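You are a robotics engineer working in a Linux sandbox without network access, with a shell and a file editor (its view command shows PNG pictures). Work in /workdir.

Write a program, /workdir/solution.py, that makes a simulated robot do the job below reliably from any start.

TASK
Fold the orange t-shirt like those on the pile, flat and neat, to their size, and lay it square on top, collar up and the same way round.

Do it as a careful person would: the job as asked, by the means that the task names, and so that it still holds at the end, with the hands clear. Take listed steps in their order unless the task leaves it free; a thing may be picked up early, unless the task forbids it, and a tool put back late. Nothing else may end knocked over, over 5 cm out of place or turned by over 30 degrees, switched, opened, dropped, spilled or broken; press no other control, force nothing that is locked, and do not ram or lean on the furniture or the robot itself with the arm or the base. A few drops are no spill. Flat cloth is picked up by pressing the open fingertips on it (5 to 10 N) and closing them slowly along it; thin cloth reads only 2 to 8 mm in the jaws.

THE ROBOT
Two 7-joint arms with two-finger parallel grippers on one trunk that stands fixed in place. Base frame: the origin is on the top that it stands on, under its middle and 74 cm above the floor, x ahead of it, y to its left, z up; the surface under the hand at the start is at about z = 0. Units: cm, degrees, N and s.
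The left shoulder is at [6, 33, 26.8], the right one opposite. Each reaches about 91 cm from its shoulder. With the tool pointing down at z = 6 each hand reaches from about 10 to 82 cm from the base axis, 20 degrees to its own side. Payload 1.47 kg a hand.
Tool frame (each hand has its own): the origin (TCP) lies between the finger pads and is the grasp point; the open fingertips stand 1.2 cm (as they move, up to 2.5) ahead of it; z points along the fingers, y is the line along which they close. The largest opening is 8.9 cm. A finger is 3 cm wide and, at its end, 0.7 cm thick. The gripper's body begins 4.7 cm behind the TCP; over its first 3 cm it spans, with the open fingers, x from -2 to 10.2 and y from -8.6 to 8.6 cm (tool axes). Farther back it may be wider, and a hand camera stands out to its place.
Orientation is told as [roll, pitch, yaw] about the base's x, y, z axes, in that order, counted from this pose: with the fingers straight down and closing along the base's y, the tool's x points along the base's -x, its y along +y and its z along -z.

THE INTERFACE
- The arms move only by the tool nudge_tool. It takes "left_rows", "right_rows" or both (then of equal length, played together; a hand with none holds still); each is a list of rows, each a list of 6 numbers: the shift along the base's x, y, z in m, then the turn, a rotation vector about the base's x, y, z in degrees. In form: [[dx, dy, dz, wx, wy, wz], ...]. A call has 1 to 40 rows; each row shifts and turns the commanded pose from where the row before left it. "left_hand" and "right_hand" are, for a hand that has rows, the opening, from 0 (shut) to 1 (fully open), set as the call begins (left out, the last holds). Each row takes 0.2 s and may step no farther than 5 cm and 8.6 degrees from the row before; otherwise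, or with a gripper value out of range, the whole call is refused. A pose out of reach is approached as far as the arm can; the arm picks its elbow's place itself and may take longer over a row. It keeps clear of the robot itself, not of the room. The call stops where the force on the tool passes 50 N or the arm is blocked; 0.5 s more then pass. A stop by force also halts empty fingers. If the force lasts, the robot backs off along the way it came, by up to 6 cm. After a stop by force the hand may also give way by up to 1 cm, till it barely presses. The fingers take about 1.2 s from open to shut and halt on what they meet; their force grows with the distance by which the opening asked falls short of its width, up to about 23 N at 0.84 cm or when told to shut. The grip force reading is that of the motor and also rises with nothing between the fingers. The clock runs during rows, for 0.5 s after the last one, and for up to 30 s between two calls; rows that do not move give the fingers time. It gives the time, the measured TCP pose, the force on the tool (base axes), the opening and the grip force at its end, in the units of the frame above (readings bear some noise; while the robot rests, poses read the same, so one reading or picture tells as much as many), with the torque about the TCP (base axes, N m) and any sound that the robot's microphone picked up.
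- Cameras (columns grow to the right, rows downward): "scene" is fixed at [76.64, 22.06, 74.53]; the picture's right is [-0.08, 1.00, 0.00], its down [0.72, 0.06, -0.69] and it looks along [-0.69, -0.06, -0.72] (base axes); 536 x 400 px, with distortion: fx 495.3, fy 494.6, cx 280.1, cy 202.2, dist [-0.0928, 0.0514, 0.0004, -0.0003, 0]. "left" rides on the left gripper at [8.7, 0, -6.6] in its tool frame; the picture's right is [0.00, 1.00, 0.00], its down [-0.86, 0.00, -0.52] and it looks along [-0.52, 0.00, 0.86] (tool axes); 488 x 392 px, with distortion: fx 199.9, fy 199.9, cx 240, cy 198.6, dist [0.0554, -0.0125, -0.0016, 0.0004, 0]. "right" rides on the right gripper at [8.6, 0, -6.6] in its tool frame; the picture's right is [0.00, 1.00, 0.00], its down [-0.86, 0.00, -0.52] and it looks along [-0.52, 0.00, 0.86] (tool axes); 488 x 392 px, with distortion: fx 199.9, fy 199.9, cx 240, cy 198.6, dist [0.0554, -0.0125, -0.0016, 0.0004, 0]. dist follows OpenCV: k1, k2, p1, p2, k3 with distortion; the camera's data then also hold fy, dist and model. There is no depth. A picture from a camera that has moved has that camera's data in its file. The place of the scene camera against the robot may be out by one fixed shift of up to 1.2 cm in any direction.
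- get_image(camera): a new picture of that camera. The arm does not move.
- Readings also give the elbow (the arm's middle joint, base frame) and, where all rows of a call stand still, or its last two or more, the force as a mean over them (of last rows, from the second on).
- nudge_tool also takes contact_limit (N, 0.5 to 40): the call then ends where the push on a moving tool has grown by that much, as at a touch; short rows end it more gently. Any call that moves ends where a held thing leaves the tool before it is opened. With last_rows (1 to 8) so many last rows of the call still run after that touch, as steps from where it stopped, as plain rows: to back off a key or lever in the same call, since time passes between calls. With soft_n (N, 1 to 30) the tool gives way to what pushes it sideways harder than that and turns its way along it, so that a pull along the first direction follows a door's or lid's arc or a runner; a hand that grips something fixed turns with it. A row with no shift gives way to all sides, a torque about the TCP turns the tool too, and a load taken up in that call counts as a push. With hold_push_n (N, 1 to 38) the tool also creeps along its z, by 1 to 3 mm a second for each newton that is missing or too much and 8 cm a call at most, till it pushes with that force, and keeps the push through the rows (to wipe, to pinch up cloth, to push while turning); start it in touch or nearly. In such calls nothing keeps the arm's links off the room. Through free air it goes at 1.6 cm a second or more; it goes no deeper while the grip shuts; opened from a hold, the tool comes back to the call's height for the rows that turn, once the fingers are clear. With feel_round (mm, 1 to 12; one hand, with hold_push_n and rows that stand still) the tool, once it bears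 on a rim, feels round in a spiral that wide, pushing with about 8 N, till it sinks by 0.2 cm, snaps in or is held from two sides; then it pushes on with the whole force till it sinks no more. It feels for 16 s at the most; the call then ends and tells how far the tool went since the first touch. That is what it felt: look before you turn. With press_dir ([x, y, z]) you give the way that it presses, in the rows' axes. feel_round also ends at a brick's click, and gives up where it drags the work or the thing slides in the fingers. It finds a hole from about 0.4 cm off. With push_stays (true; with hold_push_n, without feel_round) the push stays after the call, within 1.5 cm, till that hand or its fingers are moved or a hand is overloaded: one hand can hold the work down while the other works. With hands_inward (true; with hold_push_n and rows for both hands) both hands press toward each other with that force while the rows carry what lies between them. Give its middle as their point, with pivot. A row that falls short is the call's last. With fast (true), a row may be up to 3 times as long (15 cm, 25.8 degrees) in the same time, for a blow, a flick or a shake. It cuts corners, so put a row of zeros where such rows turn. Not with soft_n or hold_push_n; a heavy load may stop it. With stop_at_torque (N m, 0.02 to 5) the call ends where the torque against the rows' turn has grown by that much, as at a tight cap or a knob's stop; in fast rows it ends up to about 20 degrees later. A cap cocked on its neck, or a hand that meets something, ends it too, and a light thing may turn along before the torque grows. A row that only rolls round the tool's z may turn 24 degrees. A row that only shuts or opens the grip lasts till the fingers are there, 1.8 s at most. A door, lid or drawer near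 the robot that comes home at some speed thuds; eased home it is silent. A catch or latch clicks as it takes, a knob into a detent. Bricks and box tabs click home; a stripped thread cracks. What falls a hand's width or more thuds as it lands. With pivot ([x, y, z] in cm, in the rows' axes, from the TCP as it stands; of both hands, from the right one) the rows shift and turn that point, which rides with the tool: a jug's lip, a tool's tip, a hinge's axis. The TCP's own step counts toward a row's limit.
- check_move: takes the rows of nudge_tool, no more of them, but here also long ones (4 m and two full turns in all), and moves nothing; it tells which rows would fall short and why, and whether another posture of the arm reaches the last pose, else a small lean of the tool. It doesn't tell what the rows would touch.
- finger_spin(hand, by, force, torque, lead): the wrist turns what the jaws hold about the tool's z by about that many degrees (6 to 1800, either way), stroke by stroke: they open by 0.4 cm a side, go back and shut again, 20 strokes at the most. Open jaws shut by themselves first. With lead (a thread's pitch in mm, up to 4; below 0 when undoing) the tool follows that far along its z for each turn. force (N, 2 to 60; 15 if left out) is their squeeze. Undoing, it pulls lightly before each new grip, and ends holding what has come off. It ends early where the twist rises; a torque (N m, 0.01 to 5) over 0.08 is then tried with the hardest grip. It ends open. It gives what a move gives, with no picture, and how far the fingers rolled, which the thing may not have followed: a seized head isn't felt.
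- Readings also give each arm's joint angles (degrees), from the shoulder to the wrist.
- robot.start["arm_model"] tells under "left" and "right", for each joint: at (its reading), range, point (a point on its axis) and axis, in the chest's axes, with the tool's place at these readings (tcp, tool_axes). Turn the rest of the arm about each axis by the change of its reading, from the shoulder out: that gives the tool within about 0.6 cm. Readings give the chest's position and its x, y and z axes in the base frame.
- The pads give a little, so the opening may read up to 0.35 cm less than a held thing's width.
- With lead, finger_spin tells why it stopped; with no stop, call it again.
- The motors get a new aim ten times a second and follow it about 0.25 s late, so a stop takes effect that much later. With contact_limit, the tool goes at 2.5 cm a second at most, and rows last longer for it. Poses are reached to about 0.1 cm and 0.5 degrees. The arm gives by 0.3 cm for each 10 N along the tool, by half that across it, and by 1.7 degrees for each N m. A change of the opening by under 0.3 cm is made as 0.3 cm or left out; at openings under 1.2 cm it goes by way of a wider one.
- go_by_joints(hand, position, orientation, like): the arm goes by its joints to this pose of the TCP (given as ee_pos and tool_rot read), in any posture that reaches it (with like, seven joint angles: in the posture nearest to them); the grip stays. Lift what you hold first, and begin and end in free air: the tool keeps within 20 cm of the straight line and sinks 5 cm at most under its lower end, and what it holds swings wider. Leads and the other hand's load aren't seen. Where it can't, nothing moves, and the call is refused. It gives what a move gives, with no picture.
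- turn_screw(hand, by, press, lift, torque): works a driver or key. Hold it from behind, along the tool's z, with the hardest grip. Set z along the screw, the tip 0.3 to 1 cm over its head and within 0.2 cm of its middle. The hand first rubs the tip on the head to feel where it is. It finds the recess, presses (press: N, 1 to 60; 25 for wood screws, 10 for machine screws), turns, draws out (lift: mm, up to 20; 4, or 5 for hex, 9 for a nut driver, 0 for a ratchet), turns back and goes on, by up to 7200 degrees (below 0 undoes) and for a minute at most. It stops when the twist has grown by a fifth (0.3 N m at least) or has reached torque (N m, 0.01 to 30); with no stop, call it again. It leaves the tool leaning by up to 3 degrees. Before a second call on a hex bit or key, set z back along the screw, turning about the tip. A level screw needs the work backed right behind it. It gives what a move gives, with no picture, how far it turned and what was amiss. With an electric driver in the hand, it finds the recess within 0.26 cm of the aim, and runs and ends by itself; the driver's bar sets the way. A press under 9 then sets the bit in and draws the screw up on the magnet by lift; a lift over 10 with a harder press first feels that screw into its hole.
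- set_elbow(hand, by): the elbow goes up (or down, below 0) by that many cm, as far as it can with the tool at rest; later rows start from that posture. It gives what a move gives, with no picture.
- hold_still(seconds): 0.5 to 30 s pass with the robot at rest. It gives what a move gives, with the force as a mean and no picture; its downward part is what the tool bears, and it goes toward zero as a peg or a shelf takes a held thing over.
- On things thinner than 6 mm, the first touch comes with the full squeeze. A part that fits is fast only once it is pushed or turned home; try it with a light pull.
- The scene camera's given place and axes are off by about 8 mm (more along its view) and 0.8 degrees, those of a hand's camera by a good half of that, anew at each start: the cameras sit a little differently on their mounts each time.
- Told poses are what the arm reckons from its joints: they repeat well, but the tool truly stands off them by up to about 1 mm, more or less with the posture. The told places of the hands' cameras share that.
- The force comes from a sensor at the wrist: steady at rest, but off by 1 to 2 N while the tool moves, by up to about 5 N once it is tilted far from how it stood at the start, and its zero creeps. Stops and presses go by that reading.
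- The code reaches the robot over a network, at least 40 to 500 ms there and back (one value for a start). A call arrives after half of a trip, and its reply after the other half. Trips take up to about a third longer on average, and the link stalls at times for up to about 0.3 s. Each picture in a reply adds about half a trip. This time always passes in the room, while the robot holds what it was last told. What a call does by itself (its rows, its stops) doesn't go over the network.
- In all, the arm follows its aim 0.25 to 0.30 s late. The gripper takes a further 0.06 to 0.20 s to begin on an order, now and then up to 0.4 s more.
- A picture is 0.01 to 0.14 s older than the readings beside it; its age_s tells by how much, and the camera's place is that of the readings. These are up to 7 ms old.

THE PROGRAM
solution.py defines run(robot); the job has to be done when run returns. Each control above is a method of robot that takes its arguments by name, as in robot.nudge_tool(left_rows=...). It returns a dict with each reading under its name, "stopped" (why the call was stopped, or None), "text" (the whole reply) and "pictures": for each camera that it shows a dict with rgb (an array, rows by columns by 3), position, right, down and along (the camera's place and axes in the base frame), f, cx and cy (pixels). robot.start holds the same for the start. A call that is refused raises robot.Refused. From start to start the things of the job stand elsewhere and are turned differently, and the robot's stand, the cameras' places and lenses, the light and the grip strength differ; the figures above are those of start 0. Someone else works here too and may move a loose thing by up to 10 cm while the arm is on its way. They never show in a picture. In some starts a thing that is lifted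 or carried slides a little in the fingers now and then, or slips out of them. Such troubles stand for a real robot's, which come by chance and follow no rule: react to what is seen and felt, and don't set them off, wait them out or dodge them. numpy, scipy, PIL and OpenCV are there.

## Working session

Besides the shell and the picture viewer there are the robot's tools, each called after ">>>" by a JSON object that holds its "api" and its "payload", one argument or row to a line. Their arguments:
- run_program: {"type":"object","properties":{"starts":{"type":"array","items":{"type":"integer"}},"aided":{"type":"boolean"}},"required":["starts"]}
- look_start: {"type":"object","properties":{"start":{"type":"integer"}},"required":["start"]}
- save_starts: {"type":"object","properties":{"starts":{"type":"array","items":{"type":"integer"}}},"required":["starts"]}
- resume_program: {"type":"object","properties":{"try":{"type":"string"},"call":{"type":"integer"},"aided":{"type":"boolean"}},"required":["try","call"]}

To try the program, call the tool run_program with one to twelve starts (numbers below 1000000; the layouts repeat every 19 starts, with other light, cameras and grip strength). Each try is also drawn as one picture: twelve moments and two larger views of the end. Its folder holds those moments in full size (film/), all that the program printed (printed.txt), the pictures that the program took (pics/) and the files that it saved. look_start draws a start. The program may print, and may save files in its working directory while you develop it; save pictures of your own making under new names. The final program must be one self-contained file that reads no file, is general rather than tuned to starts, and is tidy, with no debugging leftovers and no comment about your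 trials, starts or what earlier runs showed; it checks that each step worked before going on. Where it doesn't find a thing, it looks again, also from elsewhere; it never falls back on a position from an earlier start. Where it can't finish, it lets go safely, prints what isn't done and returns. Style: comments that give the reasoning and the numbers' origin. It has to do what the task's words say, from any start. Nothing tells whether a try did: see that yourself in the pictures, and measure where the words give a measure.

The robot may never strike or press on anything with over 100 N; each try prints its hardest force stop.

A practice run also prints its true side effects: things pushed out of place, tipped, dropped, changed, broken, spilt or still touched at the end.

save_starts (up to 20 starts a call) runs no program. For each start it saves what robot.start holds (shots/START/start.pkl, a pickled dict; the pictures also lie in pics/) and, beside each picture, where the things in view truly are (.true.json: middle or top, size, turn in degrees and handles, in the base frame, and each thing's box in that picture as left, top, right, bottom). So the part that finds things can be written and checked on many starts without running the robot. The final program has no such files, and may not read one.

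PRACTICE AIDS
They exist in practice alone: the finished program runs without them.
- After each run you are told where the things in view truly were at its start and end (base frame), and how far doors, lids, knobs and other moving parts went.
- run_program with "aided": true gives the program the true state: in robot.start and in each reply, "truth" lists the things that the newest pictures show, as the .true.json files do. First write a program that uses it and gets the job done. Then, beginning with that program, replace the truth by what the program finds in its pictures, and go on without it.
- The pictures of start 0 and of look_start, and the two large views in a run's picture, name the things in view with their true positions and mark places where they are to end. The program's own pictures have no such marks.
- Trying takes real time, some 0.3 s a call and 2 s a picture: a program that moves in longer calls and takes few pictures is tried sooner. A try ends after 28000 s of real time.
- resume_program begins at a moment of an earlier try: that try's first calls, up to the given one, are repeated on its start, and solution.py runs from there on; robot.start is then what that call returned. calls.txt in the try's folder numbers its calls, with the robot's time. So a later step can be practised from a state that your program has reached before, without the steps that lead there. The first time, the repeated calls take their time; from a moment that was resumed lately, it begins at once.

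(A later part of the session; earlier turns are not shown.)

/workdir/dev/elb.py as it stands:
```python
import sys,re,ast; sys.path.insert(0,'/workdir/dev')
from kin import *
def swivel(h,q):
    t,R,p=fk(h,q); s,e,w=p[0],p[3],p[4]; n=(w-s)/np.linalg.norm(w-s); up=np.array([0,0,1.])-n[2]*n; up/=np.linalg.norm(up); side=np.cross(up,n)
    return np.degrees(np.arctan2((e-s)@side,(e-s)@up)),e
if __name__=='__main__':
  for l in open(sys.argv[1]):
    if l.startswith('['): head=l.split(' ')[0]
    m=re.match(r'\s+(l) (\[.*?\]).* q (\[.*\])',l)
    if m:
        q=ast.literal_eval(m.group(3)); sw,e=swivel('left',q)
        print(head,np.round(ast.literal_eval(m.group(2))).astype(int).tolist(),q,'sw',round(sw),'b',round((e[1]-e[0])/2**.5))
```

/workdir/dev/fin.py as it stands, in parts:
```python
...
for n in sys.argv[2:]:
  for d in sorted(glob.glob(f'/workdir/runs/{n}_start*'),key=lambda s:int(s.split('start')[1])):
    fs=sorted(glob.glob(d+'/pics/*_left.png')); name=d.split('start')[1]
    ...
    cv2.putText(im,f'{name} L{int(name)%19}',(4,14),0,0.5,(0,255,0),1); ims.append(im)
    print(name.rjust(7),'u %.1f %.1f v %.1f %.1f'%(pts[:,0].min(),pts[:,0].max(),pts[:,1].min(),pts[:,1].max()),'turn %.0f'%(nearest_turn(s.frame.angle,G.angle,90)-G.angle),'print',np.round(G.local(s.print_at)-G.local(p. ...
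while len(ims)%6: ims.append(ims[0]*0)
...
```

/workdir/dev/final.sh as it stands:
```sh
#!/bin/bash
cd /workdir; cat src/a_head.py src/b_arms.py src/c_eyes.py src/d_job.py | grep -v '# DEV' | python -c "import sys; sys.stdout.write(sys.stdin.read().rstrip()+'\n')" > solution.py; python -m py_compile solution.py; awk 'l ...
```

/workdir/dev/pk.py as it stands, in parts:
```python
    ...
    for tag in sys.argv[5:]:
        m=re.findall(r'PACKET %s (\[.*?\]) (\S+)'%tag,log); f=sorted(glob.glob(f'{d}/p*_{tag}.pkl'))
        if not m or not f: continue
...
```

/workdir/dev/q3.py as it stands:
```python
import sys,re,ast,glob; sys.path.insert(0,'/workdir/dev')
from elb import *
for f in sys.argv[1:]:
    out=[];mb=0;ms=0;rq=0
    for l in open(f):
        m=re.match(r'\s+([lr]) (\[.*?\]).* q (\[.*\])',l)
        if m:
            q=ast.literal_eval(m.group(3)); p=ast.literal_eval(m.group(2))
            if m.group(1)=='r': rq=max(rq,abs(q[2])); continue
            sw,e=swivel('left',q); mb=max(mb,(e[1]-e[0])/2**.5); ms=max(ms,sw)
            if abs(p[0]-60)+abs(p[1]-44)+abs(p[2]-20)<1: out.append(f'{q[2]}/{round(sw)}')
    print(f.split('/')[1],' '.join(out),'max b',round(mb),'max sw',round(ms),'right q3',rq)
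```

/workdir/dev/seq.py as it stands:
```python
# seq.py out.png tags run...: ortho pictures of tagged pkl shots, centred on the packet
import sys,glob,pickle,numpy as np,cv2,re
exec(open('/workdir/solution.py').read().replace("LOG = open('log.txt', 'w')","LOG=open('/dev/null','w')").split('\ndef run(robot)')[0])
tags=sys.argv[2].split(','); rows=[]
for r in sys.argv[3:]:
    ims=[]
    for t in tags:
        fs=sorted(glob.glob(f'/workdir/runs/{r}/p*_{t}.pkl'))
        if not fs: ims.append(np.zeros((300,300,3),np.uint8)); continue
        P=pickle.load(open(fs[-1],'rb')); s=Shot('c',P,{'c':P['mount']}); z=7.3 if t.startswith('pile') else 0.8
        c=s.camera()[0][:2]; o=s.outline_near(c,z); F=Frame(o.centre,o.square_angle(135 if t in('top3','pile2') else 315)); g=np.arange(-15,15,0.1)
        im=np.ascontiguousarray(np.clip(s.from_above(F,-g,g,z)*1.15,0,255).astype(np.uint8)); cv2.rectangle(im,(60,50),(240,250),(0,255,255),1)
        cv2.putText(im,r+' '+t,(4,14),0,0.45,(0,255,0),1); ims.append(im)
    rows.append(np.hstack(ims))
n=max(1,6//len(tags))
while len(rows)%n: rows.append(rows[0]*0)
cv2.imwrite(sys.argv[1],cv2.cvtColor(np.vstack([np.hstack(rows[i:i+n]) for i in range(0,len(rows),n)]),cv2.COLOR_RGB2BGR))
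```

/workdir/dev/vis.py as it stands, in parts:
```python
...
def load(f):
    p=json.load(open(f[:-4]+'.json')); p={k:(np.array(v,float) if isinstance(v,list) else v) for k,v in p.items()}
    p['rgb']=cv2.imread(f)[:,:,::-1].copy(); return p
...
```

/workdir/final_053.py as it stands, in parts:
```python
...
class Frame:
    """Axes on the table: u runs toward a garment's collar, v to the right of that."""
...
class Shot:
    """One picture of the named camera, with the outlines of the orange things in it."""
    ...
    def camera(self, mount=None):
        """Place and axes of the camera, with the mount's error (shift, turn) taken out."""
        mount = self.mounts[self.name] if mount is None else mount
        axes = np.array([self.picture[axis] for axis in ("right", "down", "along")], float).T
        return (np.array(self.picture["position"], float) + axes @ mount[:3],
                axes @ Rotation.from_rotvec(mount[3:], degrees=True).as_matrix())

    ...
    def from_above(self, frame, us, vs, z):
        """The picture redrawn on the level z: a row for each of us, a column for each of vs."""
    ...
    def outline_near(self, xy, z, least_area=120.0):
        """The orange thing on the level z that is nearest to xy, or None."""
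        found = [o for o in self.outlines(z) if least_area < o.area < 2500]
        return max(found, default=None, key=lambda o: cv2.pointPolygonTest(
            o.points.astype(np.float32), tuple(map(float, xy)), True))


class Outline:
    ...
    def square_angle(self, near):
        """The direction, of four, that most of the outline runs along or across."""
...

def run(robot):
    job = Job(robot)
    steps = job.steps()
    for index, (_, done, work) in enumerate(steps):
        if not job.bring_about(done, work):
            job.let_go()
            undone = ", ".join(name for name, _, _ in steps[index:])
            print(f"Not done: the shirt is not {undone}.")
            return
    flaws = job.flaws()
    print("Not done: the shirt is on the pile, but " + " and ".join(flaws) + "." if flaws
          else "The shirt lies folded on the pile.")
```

>>> {"api": "run_program", "payload": {
  "starts": [354916,1,3,0,2,4,5,9,11,12,14,17]
}}

```text
start 354916: the program ran to its end; ended at 331 s after 172 calls; force stops 0; side effects: none; picture: runs/059_start354916/film.png
truly, at the start (base frame, cm): orange t-shirt middle [29.2, 11.5, 0.2], its own corners (two of the hem, then the upper outer ends) [[54.5, 9.1, 0.2], [34.5, -13.4, 0.3], [6.4, 1.0, 0.3], [36.9, 35.4, 0.3]], the middle of its top edge [15.7, 23.4, 0.2], 100% lying open; folded orange t-shirt middle [62.2, 41.4, 5.1], turned 77.0 degrees; folded orange t-shirt middle [62.1, 41.8, 3.0], turned 78.0 degrees; folded orange t-shirt middle [62.5, 41.0, 1.0], turned 75.0 degrees; hard hat middle [43.1, 84.1, 7.0], turned 125.0 degrees
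truly, at the end (base frame, cm): orange t-shirt middle [63.4, 41.4, 7.2], its own corners (two of the hem, then the upper outer ends) [[53.6, 40.5, 7.0], [54.7, 46.1, 6.7], [59.5, 36.8, 7.0], [62.5, 46.4, 7.4]], the middle of its top edge [53.6, 43.5, 6.8], 27% lying open; folded orange t-shirt middle [62.2, 41.4, 5.1], turned 77.0 degrees; folded orange t-shirt middle [62.1, 41.8, 3.0], turned 78.0 degrees; folded orange t-shirt middle [62.5, 41.0, 1.0], turned 75.0 degrees
Trouble: a pinch did not take all plies of the fold.
The shirt lies folded on the pile.

start 1: the program ran to its end; ended at 281 s after 154 calls; force stops 0; side effects: none; picture: runs/059_start1/film.png
truly, at the start (base frame, cm): orange t-shirt middle [30.2, 14.2, 0.2], its own corners (two of the hem, then the upper outer ends) [[55.7, 13.8, 0.2], [37.4, -10.2, 0.3], [8.2, 2.1, 0.3], [36.2, 38.7, 0.3]], the middle of its top edge [15.9, 25.2, 0.2], 100% lying open; folded orange t-shirt middle [66.7, 46.0, 5.1], turned 20.0 degrees; folded orange t-shirt middle [67.0, 46.4, 3.0], turned 21.0 degrees; folded orange t-shirt middle [66.7, 45.6, 1.0], turned 18.0 degrees; hard hat middle [46.6, 87.7, 7.0], turned 125.0 degrees
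truly, at the end (base frame, cm): orange t-shirt middle [67.2, 44.7, 7.3], its own corners (two of the hem, then the upper outer ends) [[60.8, 51.6, 6.9], [67.4, 53.8, 6.9], [62.3, 46.1, 7.1], [71.0, 48.2, 7.4]], the middle of its top edge [63.3, 54.6, 6.3], 29% lying open; folded orange t-shirt middle [66.7, 46.0, 5.1], turned 20.0 degrees; folded orange t-shirt middle [67.0, 46.4, 3.0], turned 21.0 degrees; folded orange t-shirt middle [66.7, 45.6, 1.0], turned 18.0 degrees
The shirt lies folded on the pile.

start 3: the program ran to its end; ended at 300 s after 156 calls; force stops 0; side effects: none; picture: runs/059_start3/film.png
truly, at the start (base frame, cm): orange t-shirt middle [33.3, 15.7, 0.2], its own corners (two of the hem, then the upper outer ends) [[58.6, 13.3, 0.2], [38.5, -9.2, 0.3], [10.4, 5.3, 0.3], [41.2, 39.6, 0.3]], the middle of its top edge [19.9, 27.8, 0.2], 100% lying open; folded orange t-shirt middle [68.2, 40.9, 5.1], turned 26.0 degrees; folded orange t-shirt middle [68.3, 41.4, 3.0], turned 27.0 degrees; folded orange t-shirt middle [68.1, 40.5, 1.0], turned 25.0 degrees; hard hat middle [46.7, 87.7, 7.0], turned 125.0 degrees
truly, at the end (base frame, cm): orange t-shirt middle [68.4, 40.2, 7.2], its own corners (two of the hem, then the upper outer ends) [[60.8, 46.9, 6.9], [68.9, 49.8, 7.0], [66.0, 41.4, 6.5], [70.8, 44.2, 7.3]], the middle of its top edge [63.8, 49.2, 6.3], 29% lying open; folded orange t-shirt middle [68.2, 40.9, 5.1], turned 26.0 degrees; folded orange t-shirt middle [68.3, 41.4, 3.0], turned 27.0 degrees; folded orange t-shirt middle [68.1, 40.5, 1.0], turned 25.0 degrees
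The shirt lies folded on the pile.

start 0: the program ran to its end; ended at 307 s after 156 calls; force stops 0; side effects: none; picture: runs/059_start0/film.png
truly, at the start (base frame, cm): orange t-shirt middle [30.0, 15.9, 0.2], its own corners (two of the hem, then the upper outer ends) [[55.3, 13.5, 0.2], [35.2, -8.9, 0.3], [7.1, 5.6, 0.3], [37.8, 39.8, 0.3]], the middle of its top edge [16.6, 28.0, 0.2], 100% lying open; folded orange t-shirt middle [65.9, 45.1, 5.1], turned 34.0 degrees; folded orange t-shirt middle [65.8, 45.6, 3.0], turned 35.0 degrees; folded orange t-shirt middle [65.8, 44.7, 1.0], turned 33.0 degrees
truly, at the end (base frame, cm): orange t-shirt middle [66.6, 44.4, 7.3], its own corners (two of the hem, then the upper outer ends) [[58.3, 50.7, 6.7], [65.5, 54.3, 6.7], [61.1, 43.7, 7.0], [70.9, 49.4, 7.5]], the middle of its top edge [60.3, 52.5, 6.5], 27% lying open; folded orange t-shirt middle [65.9, 45.1, 5.1], turned 34.0 degrees; folded orange t-shirt middle [65.8, 45.6, 3.0], turned 35.0 degrees; folded orange t-shirt middle [65.8, 44.7, 1.0], turned 33.0 degrees
The shirt lies folded on the pile.

start 2: the program ran to its end; ended at 304 s after 155 calls; force stops 0; side effects: none; picture: runs/059_start2/film.png
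truly, at the start (base frame, cm): orange t-shirt middle [30.4, 15.2, 0.2], its own corners (two of the hem, then the upper outer ends) [[55.8, 13.8, 0.2], [36.6, -9.4, 0.3], [7.9, 3.9, 0.3], [37.2, 39.4, 0.3]], the middle of its top edge [16.5, 26.7, 0.2], 100% lying open; folded orange t-shirt middle [63.5, 45.0, 5.1], turned 43.0 degrees; folded orange t-shirt middle [63.2, 45.7, 3.0], turned 44.0 degrees; folded orange t-shirt middle [63.2, 44.8, 1.0], turned 42.0 degrees
truly, at the end (base frame, cm): orange t-shirt middle [64.1, 44.5, 7.2], its own corners (two of the hem, then the upper outer ends) [[54.9, 47.0, 6.9], [62.2, 54.5, 6.8], [60.1, 43.7, 6.9], [64.9, 49.1, 7.2]], the middle of its top edge [57.4, 52.7, 6.2], 30% lying open; folded orange t-shirt middle [63.5, 45.0, 5.1], turned 43.0 degrees; folded orange t-shirt middle [63.2, 45.7, 3.0], turned 44.0 degrees; folded orange t-shirt middle [63.2, 44.8, 1.0], turned 42.0 degrees
The shirt lies folded on the pile.

start 4: the program ran to its end; ended at 301 s after 155 calls; force stops 0; side effects: none; picture: runs/059_start4/film.png
truly, at the start (base frame, cm): orange t-shirt middle [30.1, 12.8, 0.2], its own corners (two of the hem, then the upper outer ends) [[54.5, 5.7, 0.2], [30.6, -12.6, 0.3], [5.7, 6.9, 0.3], [42.3, 34.9, 0.3]], the middle of its top edge [19.2, 27.1, 0.2], 100% lying open; folded orange t-shirt middle [59.7, 40.7, 5.1], turned 19.0 degrees; folded orange t-shirt middle [60.0, 41.0, 3.0], turned 20.0 degrees; folded orange t-shirt middle [59.7, 40.2, 1.0], turned 17.0 degrees
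truly, at the end (base frame, cm): orange t-shirt middle [60.3, 39.4, 7.3], its own corners (two of the hem, then the upper outer ends) [[52.9, 44.9, 6.7], [62.0, 48.4, 6.6], [55.4, 41.6, 6.9], [63.6, 40.5, 8.1]], the middle of its top edge [56.5, 50.1, 6.2], 30% lying open; folded orange t-shirt middle [59.7, 40.7, 5.1], turned 19.0 degrees; folded orange t-shirt middle [60.0, 41.0, 3.0], turned 20.0 degrees; folded orange t-shirt middle [59.7, 40.2, 1.0], turned 17.0 degrees
The shirt lies folded on the pile.

start 5: the program ran to its end; ended at 324 s after 155 calls; force stops 0; side effects: none; picture: runs/059_start5/film.png
truly, at the start (base frame, cm): orange t-shirt middle [33.1, 20.1, 0.2], its own corners (two of the hem, then the upper outer ends) [[58.2, 16.2, 0.2], [36.9, -5.1, 0.3], [9.7, 11.0, 0.3], [42.3, 43.5, 0.3]], the middle of its top edge [20.4, 32.8, 0.2], 100% lying open; folded orange t-shirt middle [61.9, 43.8, 5.1], turned 17.0 degrees; folded orange t-shirt middle [62.2, 44.1, 3.0], turned 18.0 degrees; folded orange t-shirt middle [61.9, 43.3, 1.0], turned 16.0 degrees; hard hat middle [46.7, 87.7, 7.0], turned 125.0 degrees
truly, at the end (base frame, cm): orange t-shirt middle [61.8, 42.8, 7.2], its own corners (two of the hem, then the upper outer ends) [[55.0, 50.2, 7.0], [63.3, 52.9, 6.9], [58.4, 43.5, 6.8], [65.6, 46.6, 7.8]], the middle of its top edge [59.2, 52.4, 6.6], 29% lying open; folded orange t-shirt middle [61.9, 43.8, 5.1], turned 17.0 degrees; folded orange t-shirt middle [62.2, 44.1, 3.0], turned 18.0 degrees; folded orange t-shirt middle [61.9, 43.3, 1.0], turned 16.0 degrees
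The shirt lies folded on the pile.

start 9: the program ran to its end; ended at 283 s after 155 calls; force stops 0; side effects: none; picture: runs/059_start9/film.png
truly, at the start (base frame, cm): orange t-shirt middle [32.3, 13.1, 0.2], its own corners (two of the hem, then the upper outer ends) [[57.6, 10.2, 0.2], [37.1, -11.9, 0.3], [9.2, 3.1, 0.3], [40.6, 36.8, 0.3]], the middle of its top edge [19.1, 25.3, 0.2], 100% lying open; folded orange t-shirt middle [64.7, 41.3, 5.1], turned 57.0 degrees; folded orange t-shirt middle [64.1, 41.5, 3.0], turned 58.0 degrees; folded orange t-shirt middle [64.3, 40.7, 1.0], turned 56.0 degrees; hard hat middle [46.6, 87.7, 7.0], turned 125.0 degrees
truly, at the end (base frame, cm): orange t-shirt middle [65.7, 41.0, 7.2], its own corners (two of the hem, then the upper outer ends) [[55.7, 43.1, 7.0], [60.1, 49.4, 7.0], [60.9, 39.3, 7.1], [66.8, 45.2, 7.5]], the middle of its top edge [57.8, 46.8, 6.8], 28% lying open; folded orange t-shirt middle [64.7, 41.3, 5.1], turned 57.0 degrees; folded orange t-shirt middle [64.1, 41.5, 3.0], turned 58.0 degrees; folded orange t-shirt middle [64.3, 40.7, 1.0], turned 56.0 degrees
The shirt lies folded on the pile.

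start 11: the program ran to its end; ended at 265 s after 156 calls; force stops 0; side effects: none; picture: runs/059_start11/film.png
truly, at the start (base frame, cm): orange t-shirt middle [30.8, 15.2, 0.2], its own corners (two of the hem, then the upper outer ends) [[56.1, 12.8, 0.2], [36.1, -9.6, 0.3], [7.9, 4.8, 0.3], [38.6, 39.2, 0.3]], the middle of its top edge [17.4, 27.2, 0.2], 100% lying open; folded orange t-shirt middle [64.2, 40.9, 5.1], turned 18.0 degrees; folded orange t-shirt middle [64.6, 41.2, 3.0], turned 19.0 degrees; folded orange t-shirt middle [64.3, 40.5, 1.0], turned 16.0 degrees; hard hat middle [46.6, 87.7, 7.0], turned 125.0 degrees
truly, at the end (base frame, cm): orange t-shirt middle [64.5, 39.7, 7.2], its own corners (two of the hem, then the upper outer ends) [[58.2, 46.6, 7.0], [65.7, 49.0, 6.9], [59.2, 41.0, 7.1], [67.1, 44.6, 7.4]], the middle of its top edge [61.3, 49.5, 6.3], 29% lying open; folded orange t-shirt middle [64.2, 40.9, 5.1], turned 18.0 degrees; folded orange t-shirt middle [64.6, 41.2, 3.0], turned 19.0 degrees; folded orange t-shirt middle [64.3, 40.5, 1.0], turned 16.0 degrees
The shirt lies folded on the pile.

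start 12: the program ran to its end; ended at 295 s after 156 calls; force stops 0; side effects: none; picture: runs/059_start12/film.png
truly, at the start (base frame, cm): orange t-shirt middle [33.0, 12.6, 0.2], its own corners (two of the hem, then the upper outer ends) [[58.2, 8.6, 0.2], [36.7, -12.5, 0.3], [9.5, 3.7, 0.3], [42.3, 36.0, 0.3]], the middle of its top edge [20.4, 25.5, 0.2], 100% lying open; folded orange t-shirt middle [65.0, 47.5, 5.1], turned 55.0 degrees; folded orange t-shirt middle [64.4, 47.7, 3.0], turned 57.0 degrees; folded orange t-shirt middle [64.5, 46.9, 1.0], turned 54.0 degrees
truly, at the end (base frame, cm): orange t-shirt middle [65.8, 47.4, 7.2], its own corners (two of the hem, then the upper outer ends) [[53.7, 47.1, 6.8], [61.1, 58.7, 7.1], [63.3, 47.0, 7.3], [64.7, 52.0, 7.1]], the middle of its top edge [57.9, 52.6, 6.9], 30% lying open; folded orange t-shirt middle [65.0, 47.5, 5.1], turned 55.0 degrees; folded orange t-shirt middle [64.4, 47.7, 3.0], turned 57.0 degrees; folded orange t-shirt middle [64.5, 46.9, 1.0], turned 54.0 degrees
Not done: the shirt is on the pile, but its size is 2.7 cm off that of the pile.

start 14: the program ran to its end; ended at 355 s after 156 calls; force stops 0; side effects: none; picture: runs/059_start14/film.png
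truly, at the start (base frame, cm): orange t-shirt middle [31.1, 13.8, 0.2], its own corners (two of the hem, then the upper outer ends) [[56.3, 10.3, 0.2], [35.3, -11.2, 0.3], [7.8, 4.4, 0.3], [39.9, 37.4, 0.3]], the middle of its top edge [18.2, 26.4, 0.2], 100% lying open; folded orange t-shirt middle [64.7, 44.4, 5.1], turned 56.0 degrees; folded orange t-shirt middle [64.1, 44.6, 3.0], turned 57.0 degrees; folded orange t-shirt middle [64.2, 43.8, 1.0], turned 54.0 degrees; hard hat middle [46.7, 87.7, 7.0], turned 125.0 degrees
truly, at the end (base frame, cm): orange t-shirt middle [65.3, 43.8, 7.2], its own corners (two of the hem, then the upper outer ends) [[56.2, 45.5, 7.0], [60.0, 51.1, 6.9], [60.1, 42.2, 7.1], [66.0, 48.6, 7.4]], the middle of its top edge [56.9, 49.4, 6.3], 29% lying open; folded orange t-shirt middle [64.7, 44.4, 5.1], turned 56.0 degrees; folded orange t-shirt middle [64.1, 44.6, 3.0], turned 57.0 degrees; folded orange t-shirt middle [64.2, 43.8, 1.0], turned 54.0 degrees
The shirt lies folded on the pile.

start 17: the program ran to its end; ended at 280 s after 155 calls; force stops 0; side effects: none; picture: runs/059_start17/film.png
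truly, at the start (base frame, cm): orange t-shirt middle [30.7, 16.1, 0.2], its own corners (two of the hem, then the upper outer ends) [[56.1, 15.1, 0.2], [37.3, -8.4, 0.3], [8.5, 4.5, 0.3], [37.2, 40.4, 0.3]], the middle of its top edge [16.7, 27.4, 0.2], 100% lying open; folded orange t-shirt middle [60.5, 44.2, 5.1], turned 53.0 degrees; folded orange t-shirt middle [60.0, 44.5, 3.0], turned 54.0 degrees; folded orange t-shirt middle [60.1, 43.7, 1.0], turned 52.0 degrees
truly, at the end (base frame, cm): orange t-shirt middle [61.2, 43.6, 7.2], its own corners (two of the hem, then the upper outer ends) [[51.5, 45.9, 7.0], [56.3, 52.1, 6.9], [57.9, 41.5, 7.0], [61.0, 48.4, 7.4]], the middle of its top edge [53.1, 49.9, 6.5], 29% lying open; folded orange t-shirt middle [60.6, 44.2, 5.1], turned 53.0 degrees; folded orange t-shirt middle [60.0, 44.5, 3.0], turned 54.0 degrees; folded orange t-shirt middle [60.1, 43.7, 1.0], turned 52.0 degrees
The shirt lies folded on the pile.
```

```bash
cd /workdir; dev/final.sh; python dev/q3.py runs/059_start*/log.txt; grep -h REFUSED runs/059_start*/log.txt; python dev/fin.py tmp/b.png 059; python dev/seq.py tmp/c.png top3,top4,pile2 059_start12 059_start4 059_start354916 059_start0 059_start2 059_start9;  for f in runs/059_start*/log.txt; do echo $(echo $f | cut -d/ -f2) $(grep "PACKET top[34]" $f | sed -E 's/.*\] ([0-9.-]+) size ([0-9.]+) ([0-9.]+) fill ([0-9.]+).*/\1 \2x\3 \4 |/') $(grep PINCH $f | sed -n 4p); done
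```

```text
1062 solution.py
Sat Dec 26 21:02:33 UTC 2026
059_start0 33/11 0/0 -3/-1 -6/-2 -10/-3 0/0 -13/-4 0/0 0/0 -14/-4 0/0 max b 28 max sw 11 right q3 34
059_start1 55/21 0/0 -3/-1 -4/-1 -4/-1 -15/-4 0/0 -1/0 0/0 max b 27 max sw 21 right q3 38
059_start11 25/8 0/0 -3/-1 -6/-2 -9/-3 0/0 -13/-4 0/0 0/0 -12/-4 0/0 max b 27 max sw 8 right q3 32
059_start12 30/10 -1/0 -4/-1 -8/-2 -2/-1 -1/0 -16/-5 0/0 0/0 -17/-5 0/0 max b 26 max sw 10 right q3 32
059_start14 34/11 0/0 -3/-1 -6/-2 -8/-2 -2/-1 -14/-4 -1/0 0/0 -18/-5 -3/-1 max b 27 max sw 11 right q3 37
059_start17 34/11 0/0 -4/-1 -6/-2 -9/-3 -1/0 -13/-4 -1/0 -1/0 -26/-8 0/0 max b 27 max sw 11 right q3 34
059_start2 31/10 0/0 -3/-1 -5/-2 -8/-2 -2/-1 -14/-4 0/0 0/0 -20/-6 0/0 max b 27 max sw 10 right q3 35
059_start3 52/20 0/0 -4/-1 -6/-2 -9/-3 0/0 -15/-4 0/0 -1/0 -14/-4 0/0 max b 26 max sw 20 right q3 40
059_start354916 60/25 0/0 -2/-1 -5/-1 -1/0 -13/-4 -3/-1 -1/0 0/0 -34/-11 0/0 max b 27 max sw 25 right q3 89
059_start4 33/11 0/0 -4/-1 -9/-3 -2/-1 -6/-2 -19/-6 -1/0 -1/0 -3/-1 max b 29 max sw 11 right q3 28
059_start5 40/13 0/0 -7/-2 -7/-2 -18/-5 0/0 -16/-5 -2/-1 -2/-1 -1/0 max b 31 max sw 13 right q3 52
059_start9 28/9 -1/0 -4/-1 -7/-2 -8/-2 -3/-1 -15/-5 -2/-1 -1/0 -23/-7 0/0 max b 26 max sw 9 right q3 32
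      0 u -10.5 10.8 v -8.5 9.0 turn -3 print [ 0.3 -1.3] height 2.6 collar 9.6 fill 0.86 left pics 25
      1 u -10.3 10.0 v -8.7 8.7 turn -0 print [ 0.7 -0.3] height 2.4 collar 9.5 fill 0.91 left pics 25
      2 u -10.2 10.8 v -9.8 9.7 turn 1 print [1.3 0.1] height 2.4 collar 9.6 fill 0.88 left pics 25
      3 u -10.0 10.6 v -9.4 9.0 turn -0 print [ 0.9 -0.7] height 2.7 collar 9.8 fill 0.90 left pics 25
      4 u -10.4 10.9 v -9.3 9.4 turn 1 print [1.5 0.3] height 2.6 collar 9.7 fill 0.89 left pics 25
      5 u -10.2 10.5 v -9.2 8.9 turn -1 print [ 0.4 -0.9] height 2.6 collar 9.6 fill 0.90 left pics 25
      9 u -10.3 10.3 v -8.6 9.8 turn -4 print [0.1 0.1] height 2.4 collar 9.8 fill 0.89 left pics 25
     11 u -10.6 10.1 v -9.5 8.8 turn 0 print [ 0.6 -0.5] height 2.6 collar 9.6 fill 0.89 left pics 25
     12 u -9.8 10.2 v -10.0 10.1 turn 3 print [0.2 0.3] height 2.5 collar 9.5 fill 0.87 left pics 25
     14 u -10.1 10.1 v -8.9 8.8 turn -0 print [ 0.7 -0.2] height 2.3 collar 9.6 fill 0.90 left pics 25
     17 u -10.1 10.7 v -9.4 8.9 turn 0 print [ 0.7 -0.3] height 2.5 collar 9.9 fill 0.89 left pics 25
 354916 u -9.9 9.7 v -8.3 8.4 turn -0 print [0.3 0.3] height 2.6 collar 9.6 fill 0.88 left pics 26
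059_start0 138.91 17.2x20.13 0.9 | 139.49 17.39x21.56 0.87 | PINCH [0.4, 0.59]
059_start1 142.86 17.79x20.0 0.91 | 142.96 18.17x21.24 0.91 | PINCH [0.56, 0.6]
059_start11 140.06 18.01x19.87 0.92 | 139.97 18.34x21.33 0.9 | PINCH [0.43, 0.69]
059_start12 133.62 18.39x20.05 0.89 | 134.39 21.24x20.5 0.84 | PINCH [0.65, 0.55]
059_start14 137.66 17.56x19.31 0.94 | 137.73 17.83x21.13 0.93 | PINCH [0.55, 0.65]
059_start17 141.7 18.17x19.44 0.94 | 143.74 18.11x21.01 0.91 | PINCH [0.67, 0.61]
059_start2 140.79 18.79x19.85 0.87 | 141.76 19.05x21.73 0.89 | PINCH [0.75, 0.69]
059_start3 140.07 18.41x19.39 0.94 | 142.18 18.92x21.17 0.88 | PINCH [0.73, 0.59]
059_start354916 138.75 16.62x19.71 0.94 | 140.02 16.66x18.98 0.94 | 140.83 16.82x20.44 0.91 | PINCH [0.26, 0.61]
059_start4 130.2 18.15x20.03 0.9 | 131.33 18.7x21.61 0.87 | PINCH [0.57, 0.57]
059_start5 134.04 18.02x19.98 0.93 | 136.87 18.38x20.78 0.91 | PINCH [0.65, 0.61]
059_start9 136.72 17.71x20.06 0.94 | 136.9 17.82x20.47 0.93 | PINCH [0.64, 0.68]
```

View /workdir/tmp/b.png

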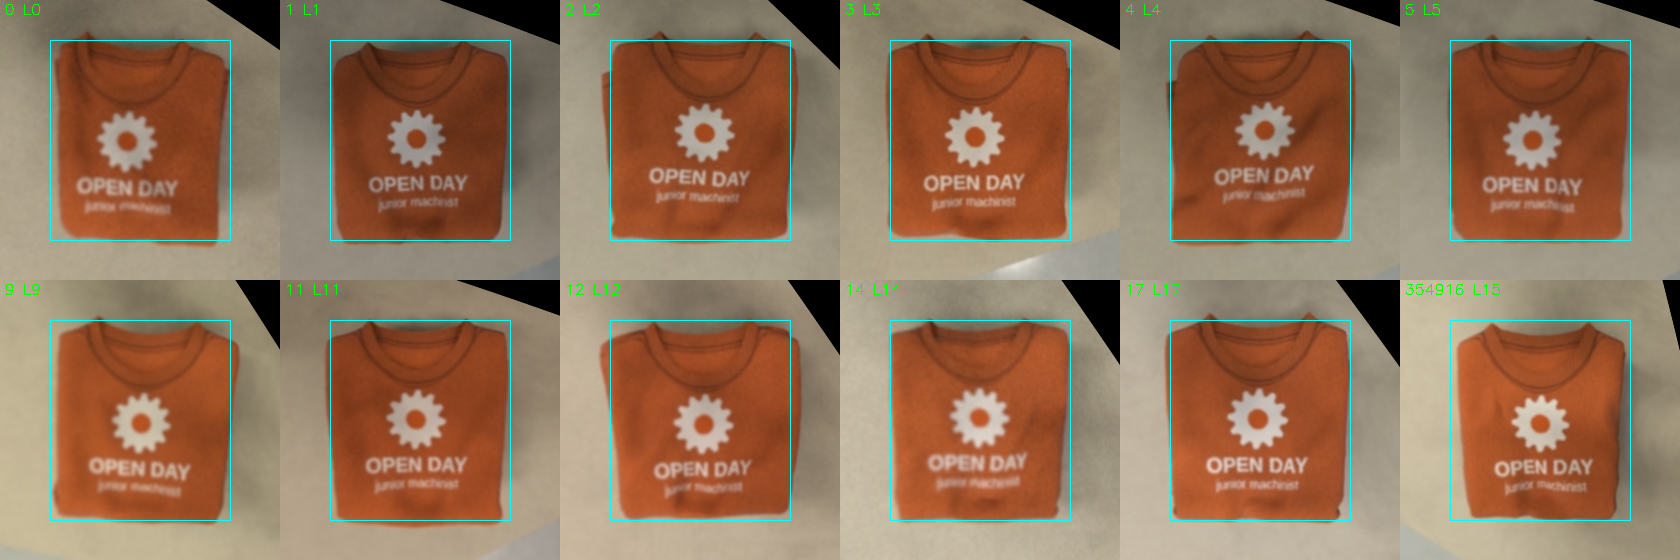

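View /workdir/tmp/c.png

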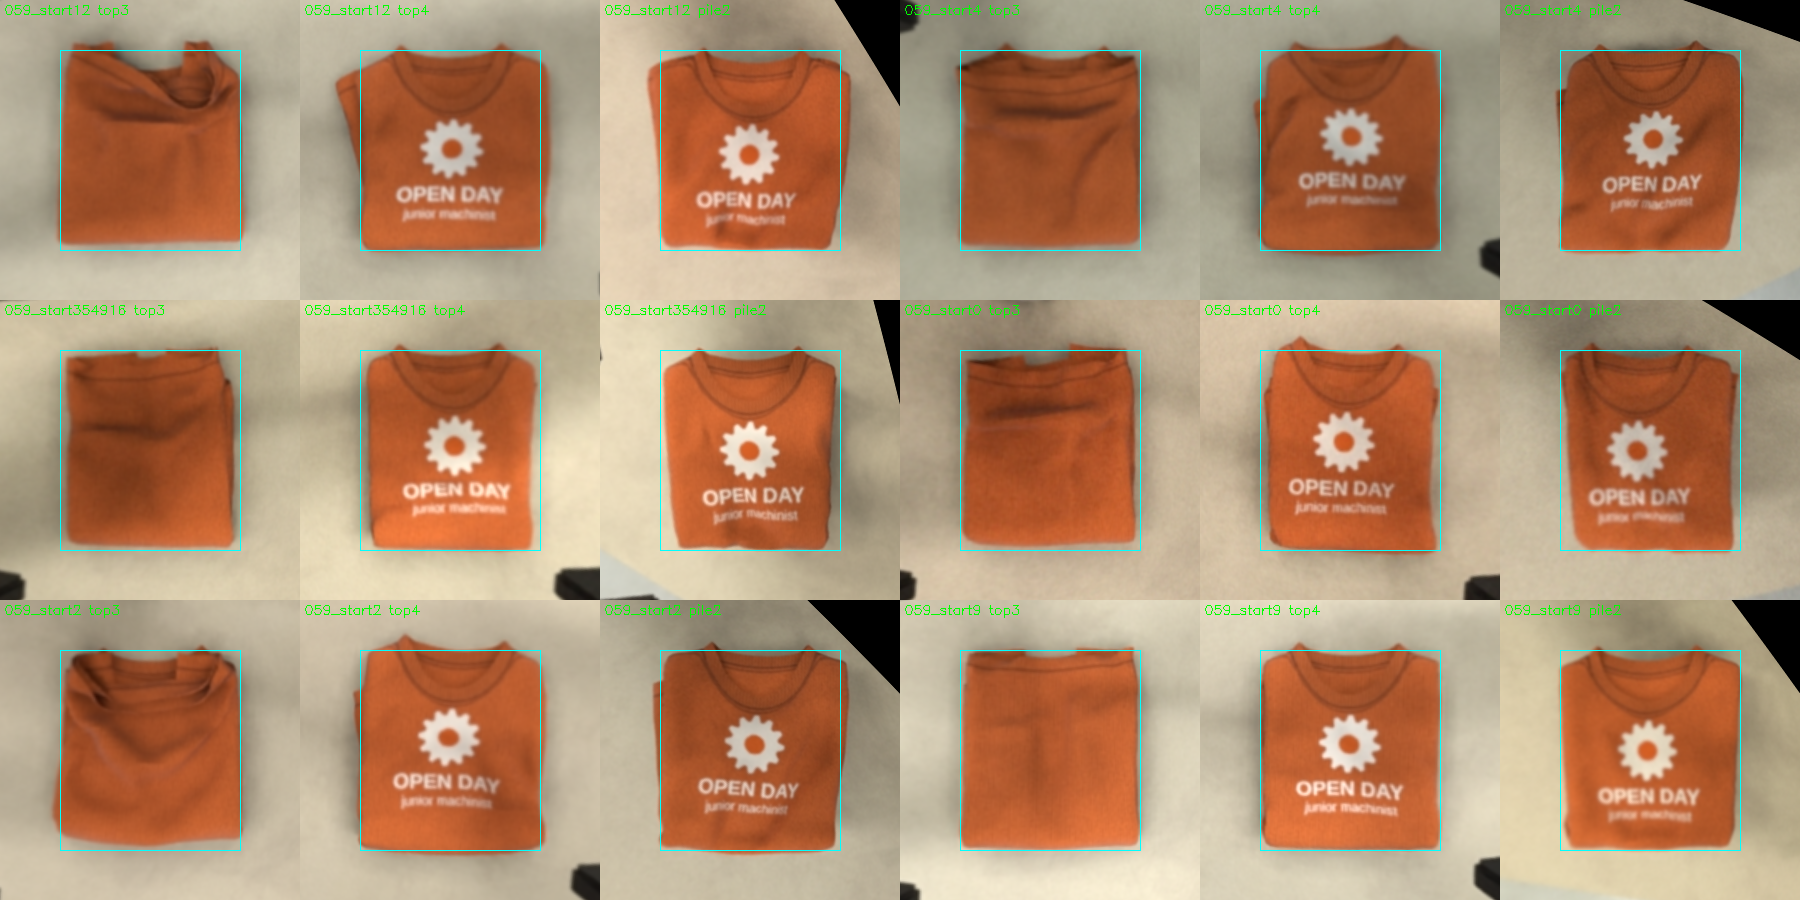

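```bash
cd /workdir; cat > dev/t3m.py <<'E'
import sys,glob,pickle,numpy as np,cv2,re
exec(open('/workdir/final_053.py').read().split('\ndef run(robot)')[0])
ims=[]; tag=sys.argv[2]
for n in sys.argv[3:]:
  for d in sorted(glob.glob(f'/workdir/runs/{n}_start*'),key=lambda s:int(s.split('start')[1])):
    fs=sorted(glob.glob(f'{d}/p*_{tag}.pkl'))
    if not fs: continue
    L=open(d+'/log.txt').read(); m=re.search(r'HALF (\[.*?\]) (\[.*?\]).*?PINCH (\[.*?\])',L,re.S)
    P=pickle.load(open(fs[0],'rb')); s=Shot('c',P,{'c':P['mount']}); z=0.8
    c=s.camera()[0][:2]; o=s.outline_near(c,z); F=Frame(o.centre,o.square_angle(135 if tag=='top3' else 315)); g=np.arange(-12,12,0.11)
    im=s.from_above(F,-g,g,z); im=np.ascontiguousarray(np.clip(im*200/np.median(im[80:140,80:140,0]),0,255).astype(np.uint8))
    cv2.putText(im,d.split('/')[-1].replace('start',''),(4,12),0,0.42,(0,0,255),1)
    if m: cv2.putText(im,m[3]+' %.1f %.1f'%(eval(m[1])[1],eval(m[2])[1]),(4,190),0,0.45,(255,255,255),1)
    ims.append(im)
while len(ims)%8: ims.append(ims[0]*0)
cv2.imwrite(sys.argv[1],cv2.cvtColor(np.vstack([np.hstack(ims[i:i+8]) for i in range(0,len(ims),8)]),cv2.COLOR_RGB2BGR))
E
ls final_*; python dev/t3m.py tmp/b.png top3 046 056 059
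```

```text
final_051.py
final_053.py
```

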